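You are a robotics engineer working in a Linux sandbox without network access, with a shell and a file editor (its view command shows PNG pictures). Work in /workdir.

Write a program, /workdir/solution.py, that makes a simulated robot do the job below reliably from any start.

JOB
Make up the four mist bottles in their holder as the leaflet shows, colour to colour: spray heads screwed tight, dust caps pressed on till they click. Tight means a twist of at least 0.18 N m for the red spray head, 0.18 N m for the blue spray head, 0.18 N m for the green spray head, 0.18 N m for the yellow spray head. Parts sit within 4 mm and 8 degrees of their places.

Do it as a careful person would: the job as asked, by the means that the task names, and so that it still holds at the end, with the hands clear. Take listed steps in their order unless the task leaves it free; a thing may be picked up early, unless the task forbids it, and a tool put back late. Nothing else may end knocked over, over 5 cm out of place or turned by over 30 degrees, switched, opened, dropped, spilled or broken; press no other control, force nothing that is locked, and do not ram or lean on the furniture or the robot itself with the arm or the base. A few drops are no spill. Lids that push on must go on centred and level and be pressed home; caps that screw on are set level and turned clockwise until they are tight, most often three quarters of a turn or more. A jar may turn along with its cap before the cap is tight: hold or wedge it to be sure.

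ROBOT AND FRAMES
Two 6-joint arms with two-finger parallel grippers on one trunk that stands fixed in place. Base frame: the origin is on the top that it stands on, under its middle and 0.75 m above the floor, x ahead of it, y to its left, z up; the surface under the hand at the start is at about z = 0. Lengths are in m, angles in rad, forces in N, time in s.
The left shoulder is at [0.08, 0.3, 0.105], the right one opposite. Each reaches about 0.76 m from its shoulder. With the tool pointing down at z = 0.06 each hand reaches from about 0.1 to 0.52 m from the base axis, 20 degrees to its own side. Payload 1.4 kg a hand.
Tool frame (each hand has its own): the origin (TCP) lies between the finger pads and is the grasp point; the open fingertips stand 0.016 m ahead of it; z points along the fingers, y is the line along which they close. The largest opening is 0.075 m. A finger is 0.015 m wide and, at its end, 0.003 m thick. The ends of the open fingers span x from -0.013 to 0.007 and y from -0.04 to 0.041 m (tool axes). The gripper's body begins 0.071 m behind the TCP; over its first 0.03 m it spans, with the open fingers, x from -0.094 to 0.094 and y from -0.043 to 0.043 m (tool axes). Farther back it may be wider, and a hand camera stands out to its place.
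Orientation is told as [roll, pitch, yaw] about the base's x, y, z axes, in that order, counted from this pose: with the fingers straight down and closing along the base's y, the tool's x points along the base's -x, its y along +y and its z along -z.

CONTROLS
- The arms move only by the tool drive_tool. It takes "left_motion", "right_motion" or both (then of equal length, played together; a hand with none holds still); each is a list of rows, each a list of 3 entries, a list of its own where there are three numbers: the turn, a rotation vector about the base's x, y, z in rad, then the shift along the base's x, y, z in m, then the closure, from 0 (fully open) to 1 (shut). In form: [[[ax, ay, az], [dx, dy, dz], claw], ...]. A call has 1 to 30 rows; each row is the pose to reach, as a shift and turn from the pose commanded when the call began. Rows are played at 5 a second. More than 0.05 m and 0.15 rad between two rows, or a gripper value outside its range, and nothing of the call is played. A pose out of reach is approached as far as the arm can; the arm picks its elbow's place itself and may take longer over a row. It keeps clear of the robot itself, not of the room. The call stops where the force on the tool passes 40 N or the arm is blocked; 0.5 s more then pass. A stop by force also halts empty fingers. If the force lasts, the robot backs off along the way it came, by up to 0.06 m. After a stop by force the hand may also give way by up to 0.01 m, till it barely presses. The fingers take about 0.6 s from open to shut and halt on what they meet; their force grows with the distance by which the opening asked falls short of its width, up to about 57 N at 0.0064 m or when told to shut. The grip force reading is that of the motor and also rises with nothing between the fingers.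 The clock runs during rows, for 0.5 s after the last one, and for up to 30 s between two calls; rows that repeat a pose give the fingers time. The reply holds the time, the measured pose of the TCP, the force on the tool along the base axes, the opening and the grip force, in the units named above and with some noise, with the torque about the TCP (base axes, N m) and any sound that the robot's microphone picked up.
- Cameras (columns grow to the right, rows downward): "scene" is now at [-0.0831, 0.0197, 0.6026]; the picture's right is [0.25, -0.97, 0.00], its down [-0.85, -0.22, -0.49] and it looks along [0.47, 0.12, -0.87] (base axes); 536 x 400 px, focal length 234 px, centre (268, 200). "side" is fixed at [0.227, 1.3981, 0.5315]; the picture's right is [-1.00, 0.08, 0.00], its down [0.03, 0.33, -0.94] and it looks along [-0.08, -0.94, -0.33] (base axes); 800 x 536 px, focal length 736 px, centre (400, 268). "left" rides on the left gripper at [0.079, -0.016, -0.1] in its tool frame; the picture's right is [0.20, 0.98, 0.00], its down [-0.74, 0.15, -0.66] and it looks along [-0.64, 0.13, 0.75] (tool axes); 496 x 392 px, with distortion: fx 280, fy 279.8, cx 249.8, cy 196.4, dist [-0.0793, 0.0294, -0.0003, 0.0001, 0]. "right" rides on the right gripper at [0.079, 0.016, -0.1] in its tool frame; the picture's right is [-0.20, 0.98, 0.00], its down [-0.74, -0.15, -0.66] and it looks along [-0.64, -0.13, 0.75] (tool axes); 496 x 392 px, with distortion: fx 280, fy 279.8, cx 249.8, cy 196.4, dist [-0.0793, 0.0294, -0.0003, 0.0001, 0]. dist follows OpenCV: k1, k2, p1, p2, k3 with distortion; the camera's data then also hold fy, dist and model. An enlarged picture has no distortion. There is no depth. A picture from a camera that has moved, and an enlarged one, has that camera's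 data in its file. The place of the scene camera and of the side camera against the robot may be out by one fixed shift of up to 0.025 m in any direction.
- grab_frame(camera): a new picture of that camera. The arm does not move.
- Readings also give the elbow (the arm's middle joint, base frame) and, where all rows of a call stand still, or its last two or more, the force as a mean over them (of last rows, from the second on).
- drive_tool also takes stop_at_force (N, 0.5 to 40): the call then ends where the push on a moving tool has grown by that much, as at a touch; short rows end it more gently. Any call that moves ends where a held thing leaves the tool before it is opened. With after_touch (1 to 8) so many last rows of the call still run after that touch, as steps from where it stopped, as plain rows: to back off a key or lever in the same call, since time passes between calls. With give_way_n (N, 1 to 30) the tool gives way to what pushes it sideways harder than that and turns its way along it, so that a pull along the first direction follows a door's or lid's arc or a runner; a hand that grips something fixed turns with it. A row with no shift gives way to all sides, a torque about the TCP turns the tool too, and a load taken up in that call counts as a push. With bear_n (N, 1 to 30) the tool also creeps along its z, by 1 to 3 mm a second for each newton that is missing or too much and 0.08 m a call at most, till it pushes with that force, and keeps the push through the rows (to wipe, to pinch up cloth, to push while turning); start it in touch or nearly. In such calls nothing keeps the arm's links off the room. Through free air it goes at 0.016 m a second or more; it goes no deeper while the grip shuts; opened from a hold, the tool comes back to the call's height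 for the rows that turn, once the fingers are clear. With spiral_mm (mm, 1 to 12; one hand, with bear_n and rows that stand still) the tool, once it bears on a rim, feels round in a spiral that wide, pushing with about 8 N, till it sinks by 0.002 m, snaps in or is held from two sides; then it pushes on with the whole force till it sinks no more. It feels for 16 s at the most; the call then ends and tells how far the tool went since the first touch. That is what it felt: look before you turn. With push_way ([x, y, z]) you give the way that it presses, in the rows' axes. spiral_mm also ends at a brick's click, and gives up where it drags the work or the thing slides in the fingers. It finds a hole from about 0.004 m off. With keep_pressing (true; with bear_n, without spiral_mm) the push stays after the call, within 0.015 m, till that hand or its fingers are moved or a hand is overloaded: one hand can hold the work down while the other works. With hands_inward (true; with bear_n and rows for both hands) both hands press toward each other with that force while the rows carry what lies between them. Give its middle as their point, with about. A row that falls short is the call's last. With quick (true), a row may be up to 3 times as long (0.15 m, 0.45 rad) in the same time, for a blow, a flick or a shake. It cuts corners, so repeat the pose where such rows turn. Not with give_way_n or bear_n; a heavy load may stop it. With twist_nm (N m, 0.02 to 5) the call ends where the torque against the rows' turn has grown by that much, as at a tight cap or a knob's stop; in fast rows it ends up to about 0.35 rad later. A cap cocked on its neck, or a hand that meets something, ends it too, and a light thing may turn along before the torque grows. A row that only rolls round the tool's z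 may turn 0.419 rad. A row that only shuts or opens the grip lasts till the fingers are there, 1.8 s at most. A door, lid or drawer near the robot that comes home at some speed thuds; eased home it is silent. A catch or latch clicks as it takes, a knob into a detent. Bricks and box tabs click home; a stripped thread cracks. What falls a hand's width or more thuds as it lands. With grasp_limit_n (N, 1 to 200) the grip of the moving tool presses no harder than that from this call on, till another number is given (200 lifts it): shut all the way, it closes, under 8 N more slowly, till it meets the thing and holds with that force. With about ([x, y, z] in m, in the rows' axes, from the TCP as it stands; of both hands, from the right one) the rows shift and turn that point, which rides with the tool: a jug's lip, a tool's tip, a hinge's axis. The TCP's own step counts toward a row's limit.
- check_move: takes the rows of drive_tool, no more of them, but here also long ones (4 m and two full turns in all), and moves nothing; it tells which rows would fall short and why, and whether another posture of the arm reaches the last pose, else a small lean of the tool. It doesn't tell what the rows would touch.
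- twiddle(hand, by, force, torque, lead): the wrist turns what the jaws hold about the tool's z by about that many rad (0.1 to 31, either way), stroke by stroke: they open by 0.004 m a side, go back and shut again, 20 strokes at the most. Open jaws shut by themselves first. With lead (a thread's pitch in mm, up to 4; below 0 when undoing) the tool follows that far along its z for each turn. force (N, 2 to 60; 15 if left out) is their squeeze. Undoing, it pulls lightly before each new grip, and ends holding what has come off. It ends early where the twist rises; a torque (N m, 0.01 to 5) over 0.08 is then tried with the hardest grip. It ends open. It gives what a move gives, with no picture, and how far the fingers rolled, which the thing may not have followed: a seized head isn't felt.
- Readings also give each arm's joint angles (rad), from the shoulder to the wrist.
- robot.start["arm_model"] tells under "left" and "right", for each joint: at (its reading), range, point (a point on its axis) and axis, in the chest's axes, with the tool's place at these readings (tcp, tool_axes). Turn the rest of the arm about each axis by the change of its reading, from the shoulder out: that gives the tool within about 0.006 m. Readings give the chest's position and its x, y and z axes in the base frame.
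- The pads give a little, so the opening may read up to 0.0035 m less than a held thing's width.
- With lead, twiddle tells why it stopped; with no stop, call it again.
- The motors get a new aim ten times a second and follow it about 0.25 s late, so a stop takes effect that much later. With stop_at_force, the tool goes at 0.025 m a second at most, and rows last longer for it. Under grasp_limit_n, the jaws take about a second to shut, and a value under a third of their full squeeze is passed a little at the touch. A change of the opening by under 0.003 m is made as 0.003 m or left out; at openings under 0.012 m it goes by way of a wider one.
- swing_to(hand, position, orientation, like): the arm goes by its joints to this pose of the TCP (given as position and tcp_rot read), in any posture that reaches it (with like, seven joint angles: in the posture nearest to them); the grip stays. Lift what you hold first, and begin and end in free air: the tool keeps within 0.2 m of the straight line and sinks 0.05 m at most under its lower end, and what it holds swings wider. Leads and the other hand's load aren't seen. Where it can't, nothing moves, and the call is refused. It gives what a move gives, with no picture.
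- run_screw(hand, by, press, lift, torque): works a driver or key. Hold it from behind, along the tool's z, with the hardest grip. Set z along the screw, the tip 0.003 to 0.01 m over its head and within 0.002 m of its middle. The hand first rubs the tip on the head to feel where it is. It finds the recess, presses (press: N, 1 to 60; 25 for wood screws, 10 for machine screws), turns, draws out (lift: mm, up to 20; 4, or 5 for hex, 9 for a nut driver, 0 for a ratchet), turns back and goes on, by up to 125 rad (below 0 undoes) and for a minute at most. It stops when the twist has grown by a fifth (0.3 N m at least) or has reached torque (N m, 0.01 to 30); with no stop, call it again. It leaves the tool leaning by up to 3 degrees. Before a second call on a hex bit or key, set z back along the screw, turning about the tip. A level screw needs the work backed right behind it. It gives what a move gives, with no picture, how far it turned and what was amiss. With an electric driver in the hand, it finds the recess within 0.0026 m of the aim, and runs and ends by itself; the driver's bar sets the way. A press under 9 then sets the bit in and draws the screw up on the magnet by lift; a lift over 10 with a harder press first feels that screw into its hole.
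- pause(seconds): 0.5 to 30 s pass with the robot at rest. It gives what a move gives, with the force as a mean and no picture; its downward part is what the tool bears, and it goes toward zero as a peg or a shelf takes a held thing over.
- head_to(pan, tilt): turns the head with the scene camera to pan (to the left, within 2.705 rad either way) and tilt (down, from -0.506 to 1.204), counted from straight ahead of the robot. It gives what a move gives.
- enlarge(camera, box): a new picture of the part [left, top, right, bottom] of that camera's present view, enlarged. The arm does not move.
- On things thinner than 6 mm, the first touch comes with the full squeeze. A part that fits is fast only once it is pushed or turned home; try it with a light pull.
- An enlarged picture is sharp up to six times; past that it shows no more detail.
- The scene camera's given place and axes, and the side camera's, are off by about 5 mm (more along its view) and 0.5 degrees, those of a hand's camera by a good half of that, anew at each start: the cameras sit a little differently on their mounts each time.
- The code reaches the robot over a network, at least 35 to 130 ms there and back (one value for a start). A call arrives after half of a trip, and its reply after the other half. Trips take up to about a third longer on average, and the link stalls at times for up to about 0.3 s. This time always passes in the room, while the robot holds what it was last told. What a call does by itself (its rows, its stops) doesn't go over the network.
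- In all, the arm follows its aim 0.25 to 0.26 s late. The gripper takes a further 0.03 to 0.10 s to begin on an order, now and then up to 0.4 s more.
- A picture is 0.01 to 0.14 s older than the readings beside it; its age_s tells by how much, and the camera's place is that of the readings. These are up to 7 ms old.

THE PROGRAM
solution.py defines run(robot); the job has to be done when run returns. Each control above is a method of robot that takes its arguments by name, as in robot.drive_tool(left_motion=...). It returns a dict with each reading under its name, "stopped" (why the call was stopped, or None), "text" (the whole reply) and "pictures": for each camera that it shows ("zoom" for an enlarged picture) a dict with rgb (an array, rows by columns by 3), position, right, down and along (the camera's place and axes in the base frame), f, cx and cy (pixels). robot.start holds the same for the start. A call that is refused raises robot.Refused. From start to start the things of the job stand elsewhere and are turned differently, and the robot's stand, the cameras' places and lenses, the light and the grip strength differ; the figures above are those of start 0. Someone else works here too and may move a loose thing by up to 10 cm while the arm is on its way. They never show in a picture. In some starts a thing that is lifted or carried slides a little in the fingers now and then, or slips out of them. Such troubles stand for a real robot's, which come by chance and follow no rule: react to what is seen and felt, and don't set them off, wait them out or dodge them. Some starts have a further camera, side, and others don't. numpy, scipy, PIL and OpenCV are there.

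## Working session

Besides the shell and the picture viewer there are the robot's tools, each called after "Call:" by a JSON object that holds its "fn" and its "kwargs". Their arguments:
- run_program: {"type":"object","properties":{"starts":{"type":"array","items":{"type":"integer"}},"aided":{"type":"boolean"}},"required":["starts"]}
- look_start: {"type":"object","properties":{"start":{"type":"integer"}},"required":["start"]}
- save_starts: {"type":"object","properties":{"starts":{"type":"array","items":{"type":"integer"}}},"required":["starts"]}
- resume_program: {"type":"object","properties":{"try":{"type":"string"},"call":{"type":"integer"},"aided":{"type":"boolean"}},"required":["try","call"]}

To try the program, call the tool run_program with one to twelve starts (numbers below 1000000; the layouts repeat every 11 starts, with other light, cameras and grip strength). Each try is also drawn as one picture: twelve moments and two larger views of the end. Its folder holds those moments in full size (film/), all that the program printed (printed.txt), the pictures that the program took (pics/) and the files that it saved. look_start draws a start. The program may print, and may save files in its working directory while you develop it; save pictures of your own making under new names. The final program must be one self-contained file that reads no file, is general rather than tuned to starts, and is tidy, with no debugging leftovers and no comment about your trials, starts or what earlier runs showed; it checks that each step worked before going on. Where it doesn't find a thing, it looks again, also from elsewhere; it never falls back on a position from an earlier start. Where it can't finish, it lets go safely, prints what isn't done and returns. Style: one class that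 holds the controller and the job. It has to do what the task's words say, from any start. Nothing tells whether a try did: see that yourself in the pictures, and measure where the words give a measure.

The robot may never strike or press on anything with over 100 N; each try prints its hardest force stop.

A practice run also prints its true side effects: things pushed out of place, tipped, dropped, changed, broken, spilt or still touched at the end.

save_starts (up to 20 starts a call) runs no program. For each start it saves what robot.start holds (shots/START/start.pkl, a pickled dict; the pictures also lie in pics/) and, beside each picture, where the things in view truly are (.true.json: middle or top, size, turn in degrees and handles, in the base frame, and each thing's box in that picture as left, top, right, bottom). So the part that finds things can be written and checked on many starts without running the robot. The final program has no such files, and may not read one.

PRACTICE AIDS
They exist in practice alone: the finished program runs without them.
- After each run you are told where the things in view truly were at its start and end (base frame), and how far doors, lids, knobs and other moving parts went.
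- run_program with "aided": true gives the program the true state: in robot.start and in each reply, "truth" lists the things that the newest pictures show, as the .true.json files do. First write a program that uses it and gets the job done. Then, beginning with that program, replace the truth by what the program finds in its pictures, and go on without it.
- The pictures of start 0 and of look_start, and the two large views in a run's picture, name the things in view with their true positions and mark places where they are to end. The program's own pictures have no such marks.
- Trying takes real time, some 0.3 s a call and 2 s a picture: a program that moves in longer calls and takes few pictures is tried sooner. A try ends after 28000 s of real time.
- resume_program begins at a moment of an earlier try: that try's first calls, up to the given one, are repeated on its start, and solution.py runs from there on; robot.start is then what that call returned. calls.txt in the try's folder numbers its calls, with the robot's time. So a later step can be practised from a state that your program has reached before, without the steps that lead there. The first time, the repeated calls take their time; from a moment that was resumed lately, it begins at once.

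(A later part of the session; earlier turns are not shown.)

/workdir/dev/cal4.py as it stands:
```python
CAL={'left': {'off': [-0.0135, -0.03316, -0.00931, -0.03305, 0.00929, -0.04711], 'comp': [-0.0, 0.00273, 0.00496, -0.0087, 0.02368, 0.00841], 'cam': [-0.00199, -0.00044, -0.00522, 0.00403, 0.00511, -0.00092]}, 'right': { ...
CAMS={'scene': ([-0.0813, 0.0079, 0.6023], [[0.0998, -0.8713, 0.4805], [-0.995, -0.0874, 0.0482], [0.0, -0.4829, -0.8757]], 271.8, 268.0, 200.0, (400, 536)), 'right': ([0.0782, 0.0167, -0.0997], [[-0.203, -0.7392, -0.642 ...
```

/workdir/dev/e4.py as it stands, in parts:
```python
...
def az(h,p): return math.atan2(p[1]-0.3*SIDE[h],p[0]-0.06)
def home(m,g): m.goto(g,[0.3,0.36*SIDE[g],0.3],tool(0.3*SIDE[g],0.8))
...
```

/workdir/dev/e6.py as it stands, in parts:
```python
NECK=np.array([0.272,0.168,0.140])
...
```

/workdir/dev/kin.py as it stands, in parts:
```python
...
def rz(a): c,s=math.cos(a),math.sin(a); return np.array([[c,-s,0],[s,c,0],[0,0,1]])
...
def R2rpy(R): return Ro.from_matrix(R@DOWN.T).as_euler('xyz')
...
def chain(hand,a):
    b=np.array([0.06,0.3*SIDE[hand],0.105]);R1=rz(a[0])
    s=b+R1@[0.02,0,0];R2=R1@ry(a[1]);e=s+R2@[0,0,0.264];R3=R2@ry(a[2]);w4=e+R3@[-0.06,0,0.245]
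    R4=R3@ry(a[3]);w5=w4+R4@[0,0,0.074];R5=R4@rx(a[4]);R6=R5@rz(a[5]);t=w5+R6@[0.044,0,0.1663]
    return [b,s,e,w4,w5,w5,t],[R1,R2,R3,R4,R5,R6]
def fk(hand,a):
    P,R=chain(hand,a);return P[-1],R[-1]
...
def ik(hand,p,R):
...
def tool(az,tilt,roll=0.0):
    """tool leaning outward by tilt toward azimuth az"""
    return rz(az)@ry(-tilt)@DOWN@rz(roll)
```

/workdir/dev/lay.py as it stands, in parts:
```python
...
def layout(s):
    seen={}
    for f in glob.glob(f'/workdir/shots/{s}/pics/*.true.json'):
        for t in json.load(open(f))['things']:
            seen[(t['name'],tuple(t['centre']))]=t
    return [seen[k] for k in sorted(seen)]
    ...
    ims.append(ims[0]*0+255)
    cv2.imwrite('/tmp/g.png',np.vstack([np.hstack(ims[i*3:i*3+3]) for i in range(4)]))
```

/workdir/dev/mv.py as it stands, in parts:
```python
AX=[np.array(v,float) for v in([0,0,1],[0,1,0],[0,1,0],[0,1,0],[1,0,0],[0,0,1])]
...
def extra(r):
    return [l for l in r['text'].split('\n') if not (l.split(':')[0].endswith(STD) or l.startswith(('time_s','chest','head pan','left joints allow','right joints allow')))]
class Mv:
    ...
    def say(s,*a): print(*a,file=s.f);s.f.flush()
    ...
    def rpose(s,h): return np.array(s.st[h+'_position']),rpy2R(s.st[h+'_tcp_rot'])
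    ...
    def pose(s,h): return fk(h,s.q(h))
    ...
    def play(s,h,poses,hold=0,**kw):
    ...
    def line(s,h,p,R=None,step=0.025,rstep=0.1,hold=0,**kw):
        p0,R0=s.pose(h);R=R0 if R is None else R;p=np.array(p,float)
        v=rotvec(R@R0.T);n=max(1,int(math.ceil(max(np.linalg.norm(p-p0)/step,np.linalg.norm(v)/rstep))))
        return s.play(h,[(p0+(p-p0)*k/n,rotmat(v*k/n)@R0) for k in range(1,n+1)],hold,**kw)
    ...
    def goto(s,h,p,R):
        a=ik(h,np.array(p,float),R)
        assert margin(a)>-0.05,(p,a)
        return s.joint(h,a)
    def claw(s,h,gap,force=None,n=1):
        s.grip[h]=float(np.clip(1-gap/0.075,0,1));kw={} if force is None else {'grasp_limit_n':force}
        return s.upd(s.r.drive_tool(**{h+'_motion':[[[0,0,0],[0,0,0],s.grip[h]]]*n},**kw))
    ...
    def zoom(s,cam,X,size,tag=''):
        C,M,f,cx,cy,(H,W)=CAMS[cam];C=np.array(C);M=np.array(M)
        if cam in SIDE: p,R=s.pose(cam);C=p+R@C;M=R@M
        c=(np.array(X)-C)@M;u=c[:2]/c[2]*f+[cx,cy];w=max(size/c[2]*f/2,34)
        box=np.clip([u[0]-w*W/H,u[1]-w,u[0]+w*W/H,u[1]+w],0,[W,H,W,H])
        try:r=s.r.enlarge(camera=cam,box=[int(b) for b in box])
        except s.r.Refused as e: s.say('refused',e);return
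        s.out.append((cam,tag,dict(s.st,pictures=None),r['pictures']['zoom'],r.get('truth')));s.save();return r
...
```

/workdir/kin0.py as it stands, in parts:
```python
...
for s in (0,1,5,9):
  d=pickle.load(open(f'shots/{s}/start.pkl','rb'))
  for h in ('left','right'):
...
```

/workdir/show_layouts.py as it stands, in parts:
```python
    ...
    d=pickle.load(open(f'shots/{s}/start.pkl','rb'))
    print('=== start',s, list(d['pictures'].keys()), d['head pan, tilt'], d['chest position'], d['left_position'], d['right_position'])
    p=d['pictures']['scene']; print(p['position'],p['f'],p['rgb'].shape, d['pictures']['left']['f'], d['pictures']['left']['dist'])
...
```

```bash
cd /workdir; grep -v -e OFF -e ^right_ -e ^chest -e ^head runs/019_start4/log.txt | cut -c1-220 | sed 's/array//'
```

```text
[5] grip 265.8 [278. 165. 150.] 19 [0.9, -0.4, 0.4] -0.01 0.0286 | head [272. 166. 148.] 0 bot -162.0 cap (([ 246., -158.,   12.]), 90) []
[7] turn0 269.8 [275. 166. 143.] 8 [1.5, 0.2, 28.2] 0.22 0.0286 | head [269. 167. 145.] 2 bot -171.0 cap (([ 246., -158.,   12.]), 90) ['left_still pressing with: 27']
time_s: 269.8
left_position: [0.2733, 0.1737, 0.1418]
left_tcp_rot: [-0.014, -0.028, 0.112]
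left_force: [1.5, 0.2, 28.2]
left_mean force: [1.75, 1.35, 26.79]
left_still pressing with: 27
left_wrist_torque: [0.34, 0.23, 0.22]
left_finger_gap: 0.0286
left_finger_force: 60.0
left_joint angles: [0.443, 0.019, 0.0, 1.733, 1.358, 1.574, 0.555]
left_elbow: [0.083, 0.289, 0.369]
left joints allow a turn about the tool's z of: [2.793, -1.571]
[9]  pause 271.0 [275. 165. 142.] 8 [1.3, 1.0, 26.2] 0.16 0.0286 | head [269. 167. 145.] 1 bot -171.0 cap (([ 246., -158.,   12.]), 90) ['left_still pressing with: 27']
[11] turn1 273.2 [277. 163. 141.] -5 [-0.3, 2.5, 25.7] 0.25 0.0286 | head [271. 165. 146.] 0 bot 178.0 cap (([ 246., -158.,   12.]), 90) ['left_still pressing with: 27']
[0.72, 2.1, 27.92]
[13]  pause 274.9 [277. 163. 146.] -5 [0.0, 0.1, 2.1] 0.01 0.0286 | head [271. 165. 146.] 0 bot 178.0 cap (([ 246., -158.,   12.]), 90) []
[15] turn2 277.2 [277. 164. 145.] -16 [0.3, 0.4, 23.0] 0.17 0.0286 | head [271. 166. 145.] 1 bot 166.0 cap (([ 246., -158.,   12.]), 90) ['left_still pressing with: 27']
[0.38, 0.5, 24.46]
[17]  pause 278.4 [275. 163. 143.] -17 [0.4, 0.3, 25.8] 0.09 0.0286 | head [270. 166. 145.] 0 bot 165.0 cap (([ 246., -158.,   12.]), 90) ['left_still pressing with: 27']
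[19] turn3 280.6 [277. 163. 141.] -30 [-1.1, 1.8, 27.9] 0.09 0.0283 | head [272. 165. 145.] 0 bot 152.0 cap (([ 246., -158.,   12.]), 90) ['left_still pressing with: 27']
[-1.49, 1.41, 27.75]
[21]  pause 281.8 [277. 163. 141.] -31 [-1.4, 1.8, 27.3] 0.07 0.0283 | head [273. 165. 145.] 0 bot 152.0 cap (([ 246., -158.,   12.]), 90) ['left_still pressing with: 27']
[23] turn4 283.1 [277. 162. 146.] -33 [0.0, 0.6, 3.0] -0.01 0.0283 | head [271. 165. 146.] 0 bot 150.0 cap (([ 246., -158.,   12.]), 90) ['stops so far: 1, the hardest at 40 N', 'stopped in row 4 (left hand): the fo
[-1.7, 1.61, 27.11]
[25]  pause 284.2 [277. 162. 146.] -33 [0.5, 2.1, 0.9] -0.01 0.0283 | head [271. 165. 146.] 0 bot 150.0 cap (([ 246., -158.,   12.]), 90) ['stops so far: 1, the hardest at 40 N']
[27] turn5 286.5 [278. 161. 141.] -46 [-1.0, 3.6, 22.7] 0.13 0.0283 | head [273. 164. 145.] 1 bot 138.0 cap (([ 246., -158.,   12.]), 90) ['left_still pressing with: 27', 'stops so far: 1, the hardest at 40 N']
[-1.63, 2.19, 23.87]
[29]  pause 287.6 [278. 161. 141.] -46 [-1.7, 2.9, 26.5] 0.08 0.0283 | head [273. 164. 145.] 1 bot 138.0 cap (([ 246., -158.,   12.]), 90) ['left_still pressing with: 27', 'stops so far: 1, the hardest at 40 N']
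[31] turn6 289.9 [278. 161. 139.] -58 [-3.3, 3.5, 30.0] 0.19 0.0283 | head [274. 164. 145.] 1 bot 127.0 cap (([ 246., -158.,   12.]), 90) ['left_still pressing with: 27', 'stops so far: 1, the hardest at 40 N']
[-3.1, 2.92, 28.0]
[33]  pause 291.1 [278. 161. 140.] -59 [-2.3, 2.5, 28.0] 0.15 0.0283 | head [275. 163. 145.] 1 bot 126.0 cap (([ 246., -158.,   12.]), 90) ['left_still pressing with: 27', 'stops so far: 1, the hardest at 40 N']
[35] turn7 293.4 [277. 159. 139.] -71 [-4.7, 3.0, 31.9] 0.4 0.0286 | head [274. 162. 145.] 2 bot 118.0 cap (([ 246., -158.,   12.]), 90) ['left_still pressing with: 27', 'stops so far: 1, the hardest at 40 N']
[-4.49, 2.83, 28.74]
[37]  pause 294.5 [278. 159. 139.] -72 [-4.6, 2.2, 28.0] 0.2 0.0286 | head [274. 162. 145.] 2 bot 117.0 cap (([ 246., -158.,   12.]), 90) ['left_still pressing with: 27', 'stops so far: 1, the hardest at 40 N']
[39] opened 295.6 [280. 161. 105.] -74 [-0.8, 2.0, 3.2] 0.06 0.0526 | head [270. 167. 146.] 1 bot 114.0 cap (([ 246., -158.,   12.]), 90) ['stops so far: 1, the hardest at 40 N']
[41] up5 296.4 [280. 160. 105.] -75 [-1.0, 0.8, 1.4] 0.02 0.0526 | head [270. 166. 147.] 1 bot 114.0 cap (([ 246., -158.,   12.]), 90) ['stops so far: 1, the hardest at 40 N']
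   note ['stops so far: 1, the hardest at 40 N']
[44] open 298.9 [277. 164. 146.] -76 [0.2, -0.2, 0.5] 0.01 0.0494 | head [273. 166. 147.] 0 bot 114.0 cap (([ 246., -158.,   12.]), 90) ['stops so far: 1, the hardest at 40 N']
   note ['stops so far: 1, the hardest at 40 N']
   note ['stops so far: 1, the hardest at 40 N']
   note ['stops so far: 1, the hardest at 40 N']
   note ['stops so far: 1, the hardest at 40 N']
   note ['stops so far: 1, the hardest at 40 N']
   note ['stops so far: 1, the hardest at 40 N']
[55] grip 316.0 [ 245. -151.   26.] 129 [-1.1, 0.4, 3.8] 0.04 0.0235 | head [273. 163. 147.] 0 bot 113.0 cap (([ 249., -156.,   12.]), 90) ['stops so far: 1, the hardest at 40 N']
   note ['stops so far: 1, the hardest at 40 N']
[57] lift 317.5 [ 243. -155.  118.] 129 [-1.3, -2.3, -1.6] -0.03 0.0235 | head [273. 165. 147.] 0 bot 113.0 cap (([ 248., -157.,  102.]), 90) ['stops so far: 1, the hardest at 40 N']
   note ['stops so far: 1, the hardest at 40 N']
   note ['stops so far: 1, the hardest at 40 N']
   note ['stops so far: 1, the hardest at 40 N']
[62] over 324.6 [268. 160. 202.] 54 [0.9, 0.1, 0.5] -0.01 0.0235 | head [273. 165. 147.] 0 bot 113.0 cap (([272., 170., 195.]), 1) ['stops so far: 1, the hardest at 40 N']
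refused the box must be [left, top, right, bottom]
   note ['stops so far: 1, the hardest at 40 N']
[67] over 325.9 [269. 158. 197.] 55 [0.0, 0.5, 0.1] -0.06 0.0235 | head [273. 165. 147.] 0 bot 113.0 cap (([272., 168., 191.]), 1) ['stops so far: 1, the hardest at 40 N']
   note ['stops so far: 1, the hardest at 40 N']
[69] down 328.0 [269. 155. 174.] 54 [0.0, 0.9, 0.1] 0.02 0.0235 | head [273. 165. 147.] 0 bot 113.0 cap (([272., 164., 167.]), 1) ['stops so far: 1, the hardest at 40 N']
   note ['stops so far: 1, the hardest at 40 N']
[72] push-1 329.4 [268. 156. 171.] 53 [0.4, 0.4, 0.8] -0.01 0.0235 | head [273. 165. 147.] 0 bot 113.0 cap (([273., 165., 165.]), 1) ['stops so far: 1, the hardest at 40 N']
   note ['stops so far: 1, the hardest at 40 N']
[74] push0 330.7 [269. 156. 167.] 53 [0.0, 0.7, 0.6] -0.03 0.0235 | head [273. 165. 147.] 0 bot 113.0 cap (([273., 165., 160.]), 1) ['stops so far: 1, the hardest at 40 N']
   note ['stops so far: 1, the hardest at 40 N']
[76] push1 331.9 [270. 157. 167.] 52 [0.5, -0.1, 1.1] 0.01 0.0235 | head [274. 166. 148.] 1 bot 113.0 cap (([274., 166., 161.]), 2) ['stops so far: 1, the hardest at 40 N']
   note ['stops so far: 1, the hardest at 40 N']
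[78] push2 333.2 [270. 158. 168.] 51 [0.5, -0.8, 1.7] -0.05 0.0235 | head [275. 167. 148.] 1 bot 113.0 cap (([274., 167., 161.]), 3) ['stops so far: 1, the hardest at 40 N']
   note ['stops so far: 1, the hardest at 40 N']
[80] push3 334.5 [271. 159. 168.] 49 [0.0, 0.7, 1.4] 0.01 0.0235 | head [275. 168. 148.] 2 bot 112.0 cap (([275., 168., 161.]), 3) ['stops so far: 1, the hardest at 40 N']
   note ['stops so far: 1, the hardest at 40 N']
[82] push4 335.8 [271. 160. 167.] 48 [0.3, -0.5, 2.3] 0.01 0.0235 | head [276. 170. 147.] 2 bot 111.0 cap (([275., 169., 161.]), 4) ['stops so far: 1, the hardest at 40 N']
   note ['stops so far: 1, the hardest at 40 N']
[84] push5 337.0 [271. 161. 166.] 46 [-0.9, -0.5, 2.8] -0.03 0.0235 | head [276. 170. 147.] 2 bot 111.0 cap (([275., 169., 161.]), 5) ['stops so far: 1, the hardest at 40 N']
   note ['stops so far: 1, the hardest at 40 N']
[86] push6 338.3 [271. 162. 166.] 44 [-0.7, -1.2, 3.2] -0.02 0.0235 | head [276. 171. 147.] 3 bot 110.0 cap (([276., 170., 161.]), 6) ['stops so far: 1, the hardest at 40 N']
   note ['stops so far: 1, the hardest at 40 N']
[88] push7 339.6 [271. 163. 167.] 40 [-0.6, -1.7, 2.9] 0.01 0.0235 | head [277. 172. 148.] 3 bot 110.0 cap (([276., 171., 161.]), 6) ['stops so far: 1, the hardest at 40 N']
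   note ['stops so far: 1, the hardest at 40 N']
[90] push8 340.8 [272. 163. 166.] 39 [-0.5, -1.6, 4.5] 0.01 0.0235 | head [277. 173. 148.] 3 bot 109.0 cap (([276., 172., 161.]), 6) ['stops so far: 1, the hardest at 40 N']
   note ['stops so far: 1, the hardest at 40 N']
[92] push9 342.1 [272. 164. 167.] 35 [-0.9, -2.1, 3.2] 0.0 0.0235 | head [277. 174. 148.] 3 bot 108.0 cap (([277., 173., 161.]), 6) ['stops so far: 1, the hardest at 40 N']
   note ['stops so far: 1, the hardest at 40 N']
[94] push10 343.4 [272. 165. 166.] 31 [-1.1, -1.4, 5.1] 0.01 0.0235 | head [277. 174. 148.] 4 bot 108.0 cap (([277., 173., 161.]), 6) ['stops so far: 1, the hardest at 40 N']
   note ['stops so far: 1, the hardest at 40 N']
[96] push11 344.6 [273. 165. 165.] 25 [-0.9, -1.9, 5.5] -0.05 0.0235 | head [277. 174. 148.] 3 bot 108.0 cap (([277., 173., 161.]), 5) ['stops so far: 1, the hardest at 40 N']
   note ['stops so far: 1, the hardest at 40 N']
[99] open 346.5 [273. 165. 167.] 24 [0.0, -0.2, -0.8] -0.01 0.0454 | head [272. 167. 147.] 0 bot 108.0 cap (([273., 167., 160.]), 0) ['stops so far: 1, the hardest at 40 N']
   note ['stops so far: 1, the hardest at 40 N']
[101] away 347.6 [246. 126. 178.] 55 [0.4, 1.5, -1.7] -0.04 0.0454 | head [272. 167. 147.] 0 bot 108.0 cap (([273., 167., 160.]), 0) ['stops so far: 1, the hardest at 40 N']
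```

```bash
cd /workdir/dev; sed -i "s/'left joints allow','right joints allow'/'left joints allow','right joints allow','stops so far'/" mv.py; cat > e12.py <<'E'
K=np.array([80,80,80,10,10,10.0])
def jac(h,a,X):
    P,R=chain(h,a);ax=[R[j]@AX[j] for j in range(6)];return np.array([np.r_[np.cross(ax[j],X-P[j]),ax[j]] for j in range(6)]).T
def loaded(h,p,R,F,M=(0,0,0)):
    a=ik(h,p,R);return fk(h,a+jac(h,a,p).T@np.r_[F,M]/K)
def st(m,h,tag):
    T={t['name']:t for t in m.r.grab_frame(camera='scene')['truth']};a=T['red spray head'];b=T['red mist bottle'];c=T.get('red dust cap');p,R=m.pose(h);s=m.st;H=T['bottle holder']
    m.say(f'[{m.r._n}]',tag,np.round(p*1e3),round(np.degrees(R2rpy(R))[2]),s[h+'_force'],s[h+'_wrist_torque'],s[h+'_finger_gap'],'| head',*np.round(np.array(a['centre'])*1e3),a['tilt'],'bot',b['yaw'],'H',*H['centre'],H['yaw'],H['tilt'],'cap',c and c['centre'][2],[x[:70] for x in extra(m.last)]);return T
def run(robot):
    m=Mv(robot);h='right';p,R=m.pose(h);m.line(h,p-R[:,2]*0.03+Z*0.08,R);home(m,h)
    h='left';a0=az(h,NECK);p=np.array([0.275,0.165,0.150]);m.claw(h,0.05);m.goto(h,p+Z*0.06-rz(a0)@[0.02,0,0],tool(a0,0.35));m.line(h,p+Z*0.01,tool(a0,0));m.line(h,p,tool(a0,0))
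    for F,tw in (([0,0,-26],0.15),([0,0,-26],0.2),([0,0,-26],0.25),([0,0,-26],0.3),([0,-6,-25],0.25),([0,-6,-25],0.35),([0,-9,-24],0.35),([0,-9,-24],0.5)):
        F=np.array(F,float);m.line(h,p,tool(a0+0.5,0),hold=1,rstep=0.14);m.claw(h,0,200)
        q=p-Z*0.004
        m.play(h,[loaded(h,q,tool(a0+0.5,0),F*k/6) for k in range(1,7)],hold=2);st(m,h,f'press{F}')
        m.play(h,[loaded(h,q,tool(a0+0.5-0.05*k,0),F) for k in range(1,21)],twist_nm=tw);st(m,h,f' tw{tw}')
        a,R=m.pose(h);m.cmd[h]=m.rpose(h) if m.last['stopped'] else m.cmd[h]
        if not m.last['stopped']: m.play(h,[loaded(h,q,tool(a0-0.5,0),F*k/4) for k in (3,2,1,0)],hold=1)
        else: m.play(h,[(a,R)],hold=1)
        st(m,h,' rel');m.claw(h,0.05)
    m.line(h,p,tool(a0,0),rstep=0.14);R=tool(a0,0.4);m.line(h,p+Z*0.06,R);m.claw(h,0)
    T=st(m,h,'above');c=np.array(T['red dust cap']['centre'])+Z*0.015;q=c-R@[0,0,0.016]+Z*0.002;m.line(h,q,R,hold=1,step=0.005);st(m,h,'touch');m.zoom(h,c,0.07,'cap press')
    for f in (3,6,9,12,15,18,22,26):
        m.play(h,[loaded(h,q-Z*0.002,R,[0,0,-f])],hold=2);st(m,h,f'cap{f}')
    m.play(h,[loaded(h,q,R,[0,0,-f]) for f in (20,15,10,5,0)]);m.line(h,q+Z*0.04,R);st(m,h,'end');m.zoom(h,c,0.07,'cap done')
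E
cat kin.py cal4.py mv.py e4.py e6.py e12.py > ../solution.py
```

```text
(no output)
```

Call:
{"fn": "resume_program", "kwargs": {"try": "019_start4", "call": 332, "aided": true}}

```text
refused: call: 1 to 331 in that try
```

```bash
cd /workdir; tail -1 runs/019_start4/calls.txt; grep -v -e OFF -e note -e ^right_ -e ^chest -e ^head runs/020_start4/log.txt | cut -c1-260 | sed 's/array//'
```

```text
331 347.7 s enlargegrep: runs/020_start4/log.txt: No such file or directory
```

Call:
{"fn": "resume_program", "kwargs": {"try": "019_start4", "call": 331, "aided": true}}

```text
start 4: the program ran to its end; ended at 459 s after 105 calls; force stops 2, the hardest at 40 N; side effects: none; picture: runs/020_start4/film.png
truly, at the start (base frame, m): bottle holder middle [0.274, 0.053, 0.02], turned -89.0 degrees; red mist bottle middle [0.236, 0.256, 0.068], turned 88.0 degrees; dip tube middle [0.359, -0.231, 0.077], turned -92.0 degrees; blue mist bottle middle [0.406, 0.037, 0.068], turned 10.0 degrees; dip tube middle [0.357, -0.279, 0.077], turned -92.0 degrees; green mist bottle middle [0.188, 0.425, 0.068], turned -2.0 degrees; dip tube middle [0.356, -0.327, 0.077], turned -92.0 degrees; yellow mist bottle middle [0.138, 0.102, 0.068], turned 103.0 degrees; dip tube middle [0.355, -0.375, 0.077], turned -92.0 degrees; red spray head middle [0.367, -0.142, 0.013], turned -163.0 degrees; red dust cap middle [0.246, -0.158, 0.012], turned -141.0 degrees; blue spray head middle [0.461, -0.207, 0.013], turned -106.0 degrees; blue dust cap middle [0.044, -0.141, 0.012], turned 169.0 degrees; green spray head middle [0.144, 0.029, 0.013], turned -70.0 degrees; green dust cap middle [0.166, -0.341, 0.012], turned 113.0 degrees; yellow spray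 head middle [0.412, -0.055, 0.013], turned -74.0 degrees
truly, at the end (base frame, m): bottle holder middle [0.266, 0.053, 0.02], turned -88.0 degrees; red mist bottle middle [0.248, 0.17, 0.075], turned 90.0 degrees; blue mist bottle middle [0.406, 0.037, 0.068], turned 10.0 degrees; dip tube middle [0.357, -0.278, 0.077], turned -91.0 degrees; green mist bottle middle [0.188, 0.425, 0.068], turned -2.0 degrees; dip tube middle [0.356, -0.325, 0.077], turned -92.0 degrees; yellow mist bottle middle [0.138, 0.102, 0.068], turned 103.0 degrees; dip tube middle [0.355, -0.373, 0.077], turned -92.0 degrees; red spray head middle [0.224, 0.177, 0.146], turned 96.0 degrees; red dust cap middle [0.22, 0.178, 0.157], turned 160.0 degrees; blue spray head middle [0.461, -0.207, 0.013], turned -106.0 degrees; blue dust cap middle [0.044, -0.141, 0.012], turned 169.0 degrees; green spray head middle [0.144, 0.029, 0.013], turned -70.0 degrees; green dust cap middle [0.166, -0.341, 0.012], turned 113.0 degrees; yellow spray head middle [0.412, -0.055, 0.013], turned -74.0 degrees; yellow dust cap middle [0.109, -0.028, 0.012], turned 128.0 degrees
```

```bash
cd /workdir; grep -v -e OFF -e note -e ^right_ -e ^chest -e ^head runs/020_start4/log.txt | cut -c1-260 | sed 's/array//'
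```

```text
[11] press[  0.   0. -26.] [276. 164. 146.] -3 [-0.5, 0.1, 19.2] [-0.18, -0.18, -0.03] 0.0281 | head 273.0 166.0 145.0 0 bot 108.0 H 0.273 0.052 0.019 -90.0 0 cap 0.158 []
STOP stopped in row 3 (left hand): the torque grew by the amount asked; the commanded pose is now the measured one
[13]  tw0.15 [272. 165. 150.] -4 [0.7, -1.1, 0.1] [0.02, 0.05, -0.01] 0.0281 | head 270.0 167.0 147.0 1 bot 108.0 H 0.271 0.052 0.019 -89.0 0 cap 0.16 ['stopped in row 3 (left hand): the torque grew by the amount asked; the']
[15]  rel [272. 165. 150.] -4 [-1.1, -0.5, 1.7] [-0.01, 0.02, 0.06] 0.0281 | head 270.0 167.0 147.0 1 bot 108.0 H 0.271 0.052 0.019 -89.0 0 cap 0.16 []
[20] press[  0.   0. -26.] [278. 165. 144.] -4 [-1.0, -1.0, 26.4] [0.02, 0.01, 0.03] 0.0278 | head 270.0 167.0 145.0 0 bot 108.0 H 0.271 0.052 0.019 -89.0 0 cap 0.158 []
STOP stopped in row 3 (left hand): the torque grew by the amount asked; the commanded pose is now the measured one
[22]  tw0.2 [274. 164. 148.] -4 [0.2, 0.1, -0.6] [0.01, 0.04, 0.02] 0.0278 | head 267.0 167.0 147.0 1 bot 108.0 H 0.269 0.053 0.019 -89.0 0 cap 0.16 ['stopped in row 3 (left hand): the torque grew by the amount asked; the']
[24]  rel [274. 164. 148.] -4 [-0.3, 1.2, 1.5] [0.02, 0.05, 0.01] 0.0278 | head 267.0 167.0 147.0 1 bot 108.0 H 0.269 0.053 0.019 -89.0 0 cap 0.16 []
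[29] press[  0.   0. -26.] [279. 165. 142.] -4 [0.4, -0.3, 23.9] [0.02, 0.07, 0.03] 0.0278 | head 267.0 167.0 145.0 0 bot 108.0 H 0.269 0.053 0.019 -89.0 0 cap 0.158 []
STOP stopped in row 3 (left hand): the torque grew by the amount asked; the commanded pose is now the measured one
[31]  tw0.25 [276. 164. 145.] -6 [0.3, 0.1, -0.5] [-0.01, 0.02, 0.03] 0.0278 | head 264.0 167.0 148.0 1 bot 106.0 H 0.268 0.053 0.019 -88.0 0 cap 0.16 ['stopped in row 3 (left hand): the torque grew by the amount asked; the']
[33]  rel [276. 164. 145.] -6 [0.4, 0.4, 0.7] [0.01, 0.02, 0.05] 0.0278 | head 264.0 167.0 148.0 1 bot 106.0 H 0.268 0.053 0.02 -88.0 0 cap 0.16 []
[38] press[  0.   0. -26.] [278. 164. 142.] -4 [-0.8, 0.6, 25.5] [-0.06, 0.07, -0.04] 0.0278 | head 264.0 167.0 145.0 0 bot 106.0 H 0.268 0.053 0.019 -88.0 0 cap 0.158 []
STOP stopped in row 5 (left hand): the force on the tool passed its limit at 40 N (the readings are from after the stop); the commanded pose is now the measured one
[40]  tw0.3 [274. 164. 145.] -11 [-0.4, -0.1, 0.1] [-0.01, 0.08, 0.01] 0.0278 | head 261.0 168.0 147.0 1 bot 99.0 H 0.266 0.053 0.019 -88.0 0 cap 0.16 ['stopped in row 5 (left hand): the force on the tool passed its limit a']
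[42]  rel [274. 164. 145.] -11 [-0.3, 0.5, 1.5] [-0.02, 0.01, 0.04] 0.0278 | head 261.0 168.0 147.0 1 bot 99.0 H 0.266 0.053 0.019 -88.0 0 cap 0.16 []
[47] press[  0.  -6. -25.] [281. 161. 142.] -4 [-0.7, 3.0, 22.6] [0.01, -0.25, -0.14] 0.0235 | head 223.0 171.0 144.0 19 bot 91.0 H 0.266 0.053 0.019 -88.0 0 cap 0.156 []
STOP stopped in row 1 (left hand): the held thing left the tool; the commanded pose is now the measured one
[49]  tw0.25 [297. 143. 109.] -4 [-0.2, 0.4, 1.6] [0.06, 0.05, 0.03] 0.0 | head 226.0 171.0 146.0 18 bot 91.0 H 0.266 0.053 0.019 -88.0 0 cap 0.158 ['stopped in row 1 (left hand): the held thing left the tool; the comman']
[51]  rel [297. 143. 109.] -4 [-0.6, 1.4, -0.1] [0.02, 0.01, -0.02] 0.0 | head 226.0 171.0 146.0 18 bot 91.0 H 0.266 0.053 0.02 -88.0 0 cap 0.158 []
[56] press[  0.  -6. -25.] [293. 141. 112.] -3 [-0.2, -0.2, 0.4] [0.04, -0.02, -0.03] 0.0 | head 226.0 171.0 146.0 18 bot 91.0 H 0.266 0.053 0.02 -88.0 0 cap 0.158 []
[58]  tw0.35 [287. 126. 107.] -60 [2.0, -1.1, -0.6] [0.0, 0.0, 0.02] 0.0 | head 226.0 171.0 146.0 18 bot 91.0 H 0.266 0.053 0.02 -88.0 0 cap 0.158 []
[60]  rel [275. 164. 144.] -60 [0.6, 0.6, -0.2] [-0.04, 0.0, -0.01] 0.0 | head 226.0 171.0 146.0 18 bot 91.0 H 0.266 0.053 0.02 -88.0 0 cap 0.158 []
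[65] press[  0.  -9. -24.] [297. 128. 114.] -3 [0.7, -0.1, -0.9] [0.01, -0.04, -0.01] 0.0 | head 226.0 171.0 146.0 18 bot 91.0 H 0.266 0.053 0.02 -88.0 0 cap 0.158 []
[67]  tw0.35 [291. 111. 109.] -60 [2.2, -3.4, 1.4] [0.06, 0.02, 0.06] 0.0 | head 226.0 171.0 146.0 18 bot 91.0 H 0.266 0.053 0.02 -88.0 0 cap 0.158 []
[69]  rel [276. 164. 143.] -60 [0.0, -1.0, -0.5] [-0.02, -0.01, 0.0] 0.0 | head 226.0 171.0 146.0 18 bot 91.0 H 0.266 0.053 0.02 -88.0 0 cap 0.158 []
[74] press[  0.  -9. -24.] [296. 129. 114.] -3 [-0.6, 0.1, 0.6] [0.01, 0.01, 0.01] 0.0 | head 226.0 171.0 146.0 18 bot 91.0 H 0.266 0.053 0.02 -88.0 0 cap 0.158 []
[76]  tw0.5 [291. 112. 109.] -61 [0.8, -0.5, -0.1] [0.04, -0.02, 0.06] 0.0 | head 226.0 171.0 146.0 18 bot 91.0 H 0.266 0.053 0.02 -88.0 0 cap 0.158 []
[78]  rel [275. 164. 143.] -60 [0.8, -0.2, 0.1] [-0.03, 0.0, 0.01] 0.0 | head 226.0 171.0 146.0 18 bot 91.0 H 0.266 0.053 0.02 -88.0 0 cap 0.158 []
[83] above [275. 164. 210.] -32 [1.3, 0.1, 1.1] [-0.01, 0.04, -0.03] 0.0 | head 226.0 171.0 146.0 18 bot 91.0 H 0.266 0.053 0.02 -88.0 0 cap 0.158 []
[85] touch [218. 173. 190.] -32 [0.8, 0.5, 0.9] [-0.04, -0.03, -0.01] 0.0 | head 226.0 171.0 146.0 18 bot 91.0 H 0.266 0.053 0.02 -88.0 0 cap 0.158 []
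[88] cap3 [215. 176. 185.] -32 [-0.9, -0.1, 2.6] [-0.01, 0.0, -0.01] 0.0 | head 226.0 170.0 146.0 18 bot 92.0 H 0.266 0.053 0.02 -88.0 0 cap 0.159 []
[90] cap6 [212. 177. 184.] -32 [-0.6, -0.1, 2.7] [-0.06, -0.05, -0.03] 0.0 | head 224.0 172.0 145.0 19 bot 91.0 H 0.266 0.053 0.019 -88.0 0 cap 0.157 []
[92] cap9 [212. 178. 183.] -32 [-0.1, -0.2, 6.4] [-0.08, -0.19, -0.01] 0.0 | head 224.0 173.0 146.0 19 bot 91.0 H 0.266 0.053 0.02 -88.0 0 cap 0.157 []
[94] cap12 [211. 179. 183.] -32 [-1.0, 0.3, 6.5] [-0.09, -0.13, 0.0] 0.0 | head 223.0 174.0 145.0 20 bot 91.0 H 0.266 0.053 0.019 -88.0 0 cap 0.156 []
[96] cap15 [211. 179. 181.] -32 [-0.2, 1.0, 9.4] [-0.13, -0.1, -0.03] 0.0 | head 221.0 174.0 145.0 20 bot 91.0 H 0.266 0.053 0.019 -88.0 0 cap 0.156 ['heard: snap']
[98] cap18 [209. 180. 181.] -32 [-0.7, 0.3, 14.2] [-0.15, -0.15, -0.01] 0.0 | head 220.0 175.0 145.0 21 bot 91.0 H 0.266 0.053 0.02 -88.0 0 cap 0.155 []
[100] cap22 [208. 182. 180.] -32 [0.0, 0.0, 16.7] [-0.2, -0.24, 0.01] 0.0 | head 219.0 176.0 145.0 22 bot 91.0 H 0.266 0.053 0.02 -88.0 1 cap 0.155 []
[102] cap26 [206. 183. 178.] -32 [-0.2, 0.6, 19.5] [-0.26, -0.33, -0.02] 0.0 | head 218.0 176.0 144.0 22 bot 90.0 H 0.266 0.053 0.02 -88.0 1 cap 0.155 []
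[105] end [216. 175. 228.] -32 [-0.2, 2.0, -2.9] [-0.06, -0.05, 0.0] 0.0 | head 224.0 177.0 146.0 20 bot 90.0 H 0.266 0.053 0.02 -88.0 0 cap 0.157 []
```

```bash
cd /workdir; python3 - <<'E'
import pickle,cv2,numpy as np
ims=[]
for r in ('009','011','019','020'):
    V=pickle.load(open(f'runs/{r}_start4/views.pkl','rb'))
    for cam,tag,st,p,t in V:
        if cam=='side':continue
        im=cv2.resize(p['rgb'],(400,316),interpolation=cv2.INTER_AREA).copy();cv2.putText(im,f'{cam} {tag} {p["rgb"].shape[:2]} {p["f"]:.0f}',(3,14),0,.5,(255,0,255),1);ims.append(im)
print(len(ims))
ims=[ims[i] for i in (0,2,3,5,6,7,8,9,11,12,13,15,17,19,20,22,23,26,27,28)]
cv2.imwrite('/tmp/g.png',np.vstack([np.hstack(ims[i:i+5]) for i in range(0,20,5)])[...,::-1])
E
```

```text
32
```

View /tmp/g.png

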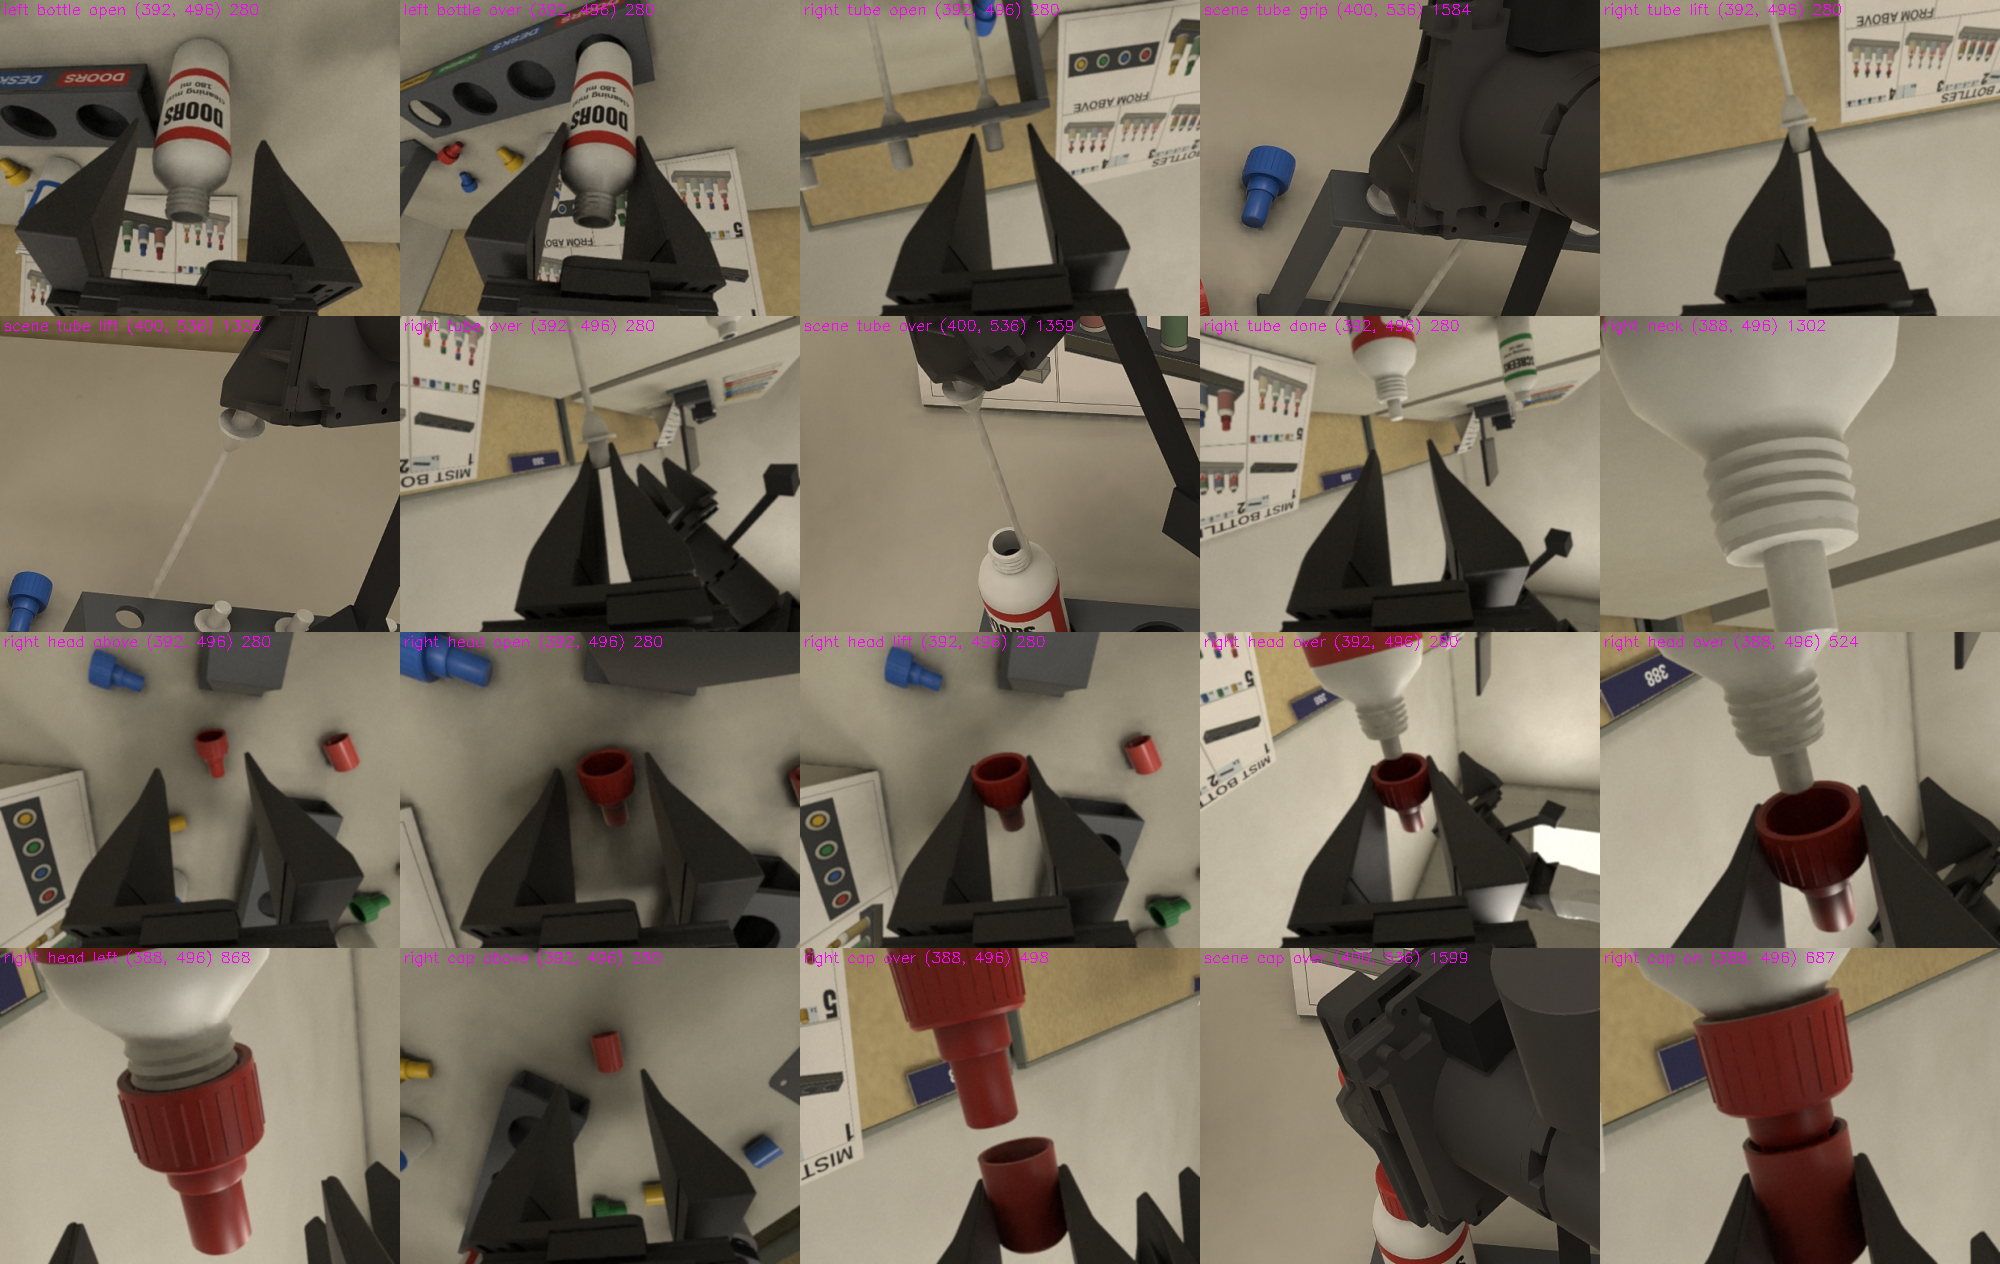

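Call:
{"fn": "save_starts", "kwargs": {"starts": [11,12,13,14,15,16,17,18,19,20,21,22,23,24,25,26,27,28,29,30]}}

```text
shots/11: start.pkl, pics/000_scene.true.json, pics/000_right.true.json, pics/000_left.true.json, pics/000_side.true.json
shots/12: start.pkl, pics/000_scene.true.json, pics/000_right.true.json, pics/000_left.true.json, pics/000_side.true.json
shots/13: start.pkl, pics/000_scene.true.json, pics/000_right.true.json, pics/000_left.true.json, pics/000_side.true.json
shots/14: start.pkl, pics/000_scene.true.json, pics/000_right.true.json, pics/000_left.true.json, pics/000_side.true.json
shots/15: start.pkl, pics/000_scene.true.json, pics/000_right.true.json, pics/000_left.true.json, pics/000_side.true.json
shots/16: start.pkl, pics/000_scene.true.json, pics/000_right.true.json, pics/000_left.true.json, pics/000_side.true.json
shots/17: start.pkl, pics/000_scene.true.json, pics/000_right.true.json, pics/000_left.true.json, pics/000_side.true.json
shots/18: start.pkl, pics/000_scene.true.json, pics/000_right.true.json, pics/000_left.true.json, pics/000_side.true.json
shots/19: start.pkl, pics/000_scene.true.json, pics/000_right.true.json, pics/000_left.true.json, pics/000_side.true.json
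shots/20: start.pkl, pics/000_scene.true.json, pics/000_right.true.json, pics/000_left.true.json, pics/000_side.true.json
shots/21: start.pkl, pics/000_scene.true.json, pics/000_right.true.json, pics/000_left.true.json, pics/000_side.true.json
shots/22: start.pkl, pics/000_scene.true.json, pics/000_right.true.json, pics/000_left.true.json, pics/000_side.true.json
shots/23: start.pkl, pics/000_scene.true.json, pics/000_right.true.json, pics/000_left.true.json, pics/000_side.true.json
shots/24: start.pkl, pics/000_scene.true.json, pics/000_right.true.json, pics/000_left.true.json, pics/000_side.true.json
shots/25: start.pkl, pics/000_scene.true.json, pics/000_right.true.json, pics/000_left.true.json, pics/000_side.true.json
shots/26: start.pkl, pics/000_scene.true.json, pics/000_right.true.json, pics/000_left.true.json, pics/000_side.true.json
shots/27: start.pkl, pics/000_scene.true.json, pics/000_right.true.json, pics/000_left.true.json, pics/000_side.true.json
shots/28: start.pkl, pics/000_scene.true.json, pics/000_right.true.json, pics/000_left.true.json, pics/000_side.true.json
shots/29: start.pkl, pics/000_scene.true.json, pics/000_right.true.json, pics/000_left.true.json, pics/000_side.true.json
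shots/30: start.pkl, pics/000_scene.true.json, pics/000_right.true.json, pics/000_left.true.json, pics/000_side.true.json
```

```bash
cd /workdir; python3 - <<'E'
import pickle,cv2,numpy as np
ims=[]
for s in range(11,31):
    d=pickle.load(open(f'shots/{s}/start.pkl','rb'));p=d['pictures']['scene']
    im=cv2.resize(p['rgb'],(400,298),interpolation=cv2.INTER_AREA).copy();cv2.putText(im,f'{s} {p["rgb"].shape[:2]} {p["f"]:.0f} {"side" if "side" in d["pictures"] else ""}',(3,14),0,.5,(255,0,255),1);ims.append(im)
    print(s,np.round(p['position'],3),d['head pan, tilt'],d['chest position'],d['pictures']['left']['f'],d['pictures']['left']['rgb'].shape)
cv2.imwrite('/tmp/g.png',np.vstack([np.hstack(ims[i:i+5]) for i in range(0,20,5)])[...,::-1])
E
python3 - <<'E'
import sys;sys.path.insert(0,'/workdir/dev')
from lay import *
for s in (0,11,22,2,13,24):print(s,[(t['name'][:8],t['centre'][:2],t['yaw'],t['tilt']) for t in layout(s) if 'holder' in t['name'] or 'yellow m' in t['name'] or 'red sp' in t['name']])
E
```

```text
11 [-0.077  0.021  0.609] [0.25, 0.99] [0.0001, -0.0001, 0.105] 280.0 (392, 496, 3)
12 [-0.071 -0.03   0.618] [-0.321, 0.892] [-0.0001, -0.0001, 0.1049] 280.0 (392, 496, 3)
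13 [-0.09  -0.037  0.602] [-0.483, 1.066] [-0.0001, 0.0, 0.1048] 280.0 (392, 496, 3)
14 [-0.093  0.017  0.594] [0.243, 1.171] [0.0, -0.0, 0.1051] 280.0 (392, 496, 3)
15 [-0.079  0.013  0.605] [0.157, 1.035] [0.0001, 0.0001, 0.1051] 280.0 (392, 496, 3)
16 [-0.082  0.027  0.606] [0.332, 1.028] [0.0001, 0.0001, 0.1049] 280.0 (392, 496, 3)
17 [-0.077  0.005  0.606] [0.065, 1.026] [-0.0002, 0.0, 0.1051] 280.0 (392, 496, 3)
18 [-0.078  0.035  0.612] [0.4, 0.951] [0.0001, 0.0001, 0.1049] 280.0 (392, 496, 3)
19 [-0.084 -0.037  0.608] [-0.447, 1.004] [0.0001, 0.0, 0.1051] 280.0 (392, 496, 3)
20 [-0.084  0.048  0.613] [0.557, 0.942] [-0.0001, -0.0, 0.1049] 280.0 (392, 496, 3)
21 [-0.08   0.004  0.603] [0.056, 1.059] [-0.0001, 0.0003, 0.1051] 280.0 (392, 496, 3)
22 [-0.09   0.02   0.598] [0.271, 1.129] [-0.0, -0.0001, 0.1049] 280.0 (392, 496, 3)
23 [-0.069 -0.034  0.622] [-0.361, 0.846] [0.0, -0.0001, 0.105] 280.0 (392, 496, 3)
24 [-0.084 -0.03   0.604] [-0.379, 1.04] [-0.0001, -0.0002, 0.105] 280.0 (392, 496, 3)
25 [-0.09   0.02   0.597] [0.284, 1.138] [-0.0001, -0.0001, 0.105] 280.0 (392, 496, 3)
26 [-0.081  0.008  0.602] [0.096, 1.07] [-0.0, -0.0002, 0.105] 280.0 (392, 496, 3)
27 [-0.08   0.025  0.606] [0.302, 1.016] [-0.0, 0.0001, 0.1049] 280.0 (392, 496, 3)
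28 [-0.079  0.003  0.604] [0.035, 1.049] [-0.0, 0.0, 0.105] 280.0 (392, 496, 3)
29 [-0.077  0.027  0.61 ] [0.314, 0.972] [-0.0001, 0.0, 0.1049] 280.0 (392, 496, 3)
30 [-0.086 -0.033  0.603] [-0.421, 1.052] [0.0, 0.0002, 0.1049] 280.0 (392, 496, 3)
0 [('bottle h', [0.321, 0.141], -90.0, 0), ('red spra', [0.423, -0.023], 131.0, 106), ('yellow m', [0.209, 0.262], 36.0, 0)]
11 [('bottle h', [0.321, 0.141], -90.0, 0), ('red spra', [0.423, -0.023], 131.0, 106), ('yellow m', [0.209, 0.262], 36.0, 0)]
22 [('bottle h', [0.321, 0.141], -90.0, 0), ('red spra', [0.423, -0.023], 131.0, 106), ('yellow m', [0.209, 0.262], 36.0, 0)]
2 [('bottle h', [0.285, -0.228], -85.0, 0), ('red spra', [0.428, -0.611], -129.0, 106), ('yellow m', [0.129, 0.022], 2.0, 90)]
13 [('bottle h', [0.285, -0.228], -85.0, 0), ('red spra', [0.428, -0.611], -129.0, 106), ('yellow m', [0.129, 0.022], 2.0, 90)]
24 [('bottle h', [0.285, -0.228], -85.0, 0), ('red spra', [0.428, -0.611], -129.0, 106), ('yellow m', [0.129, 0.022], 2.0, 90)]
```

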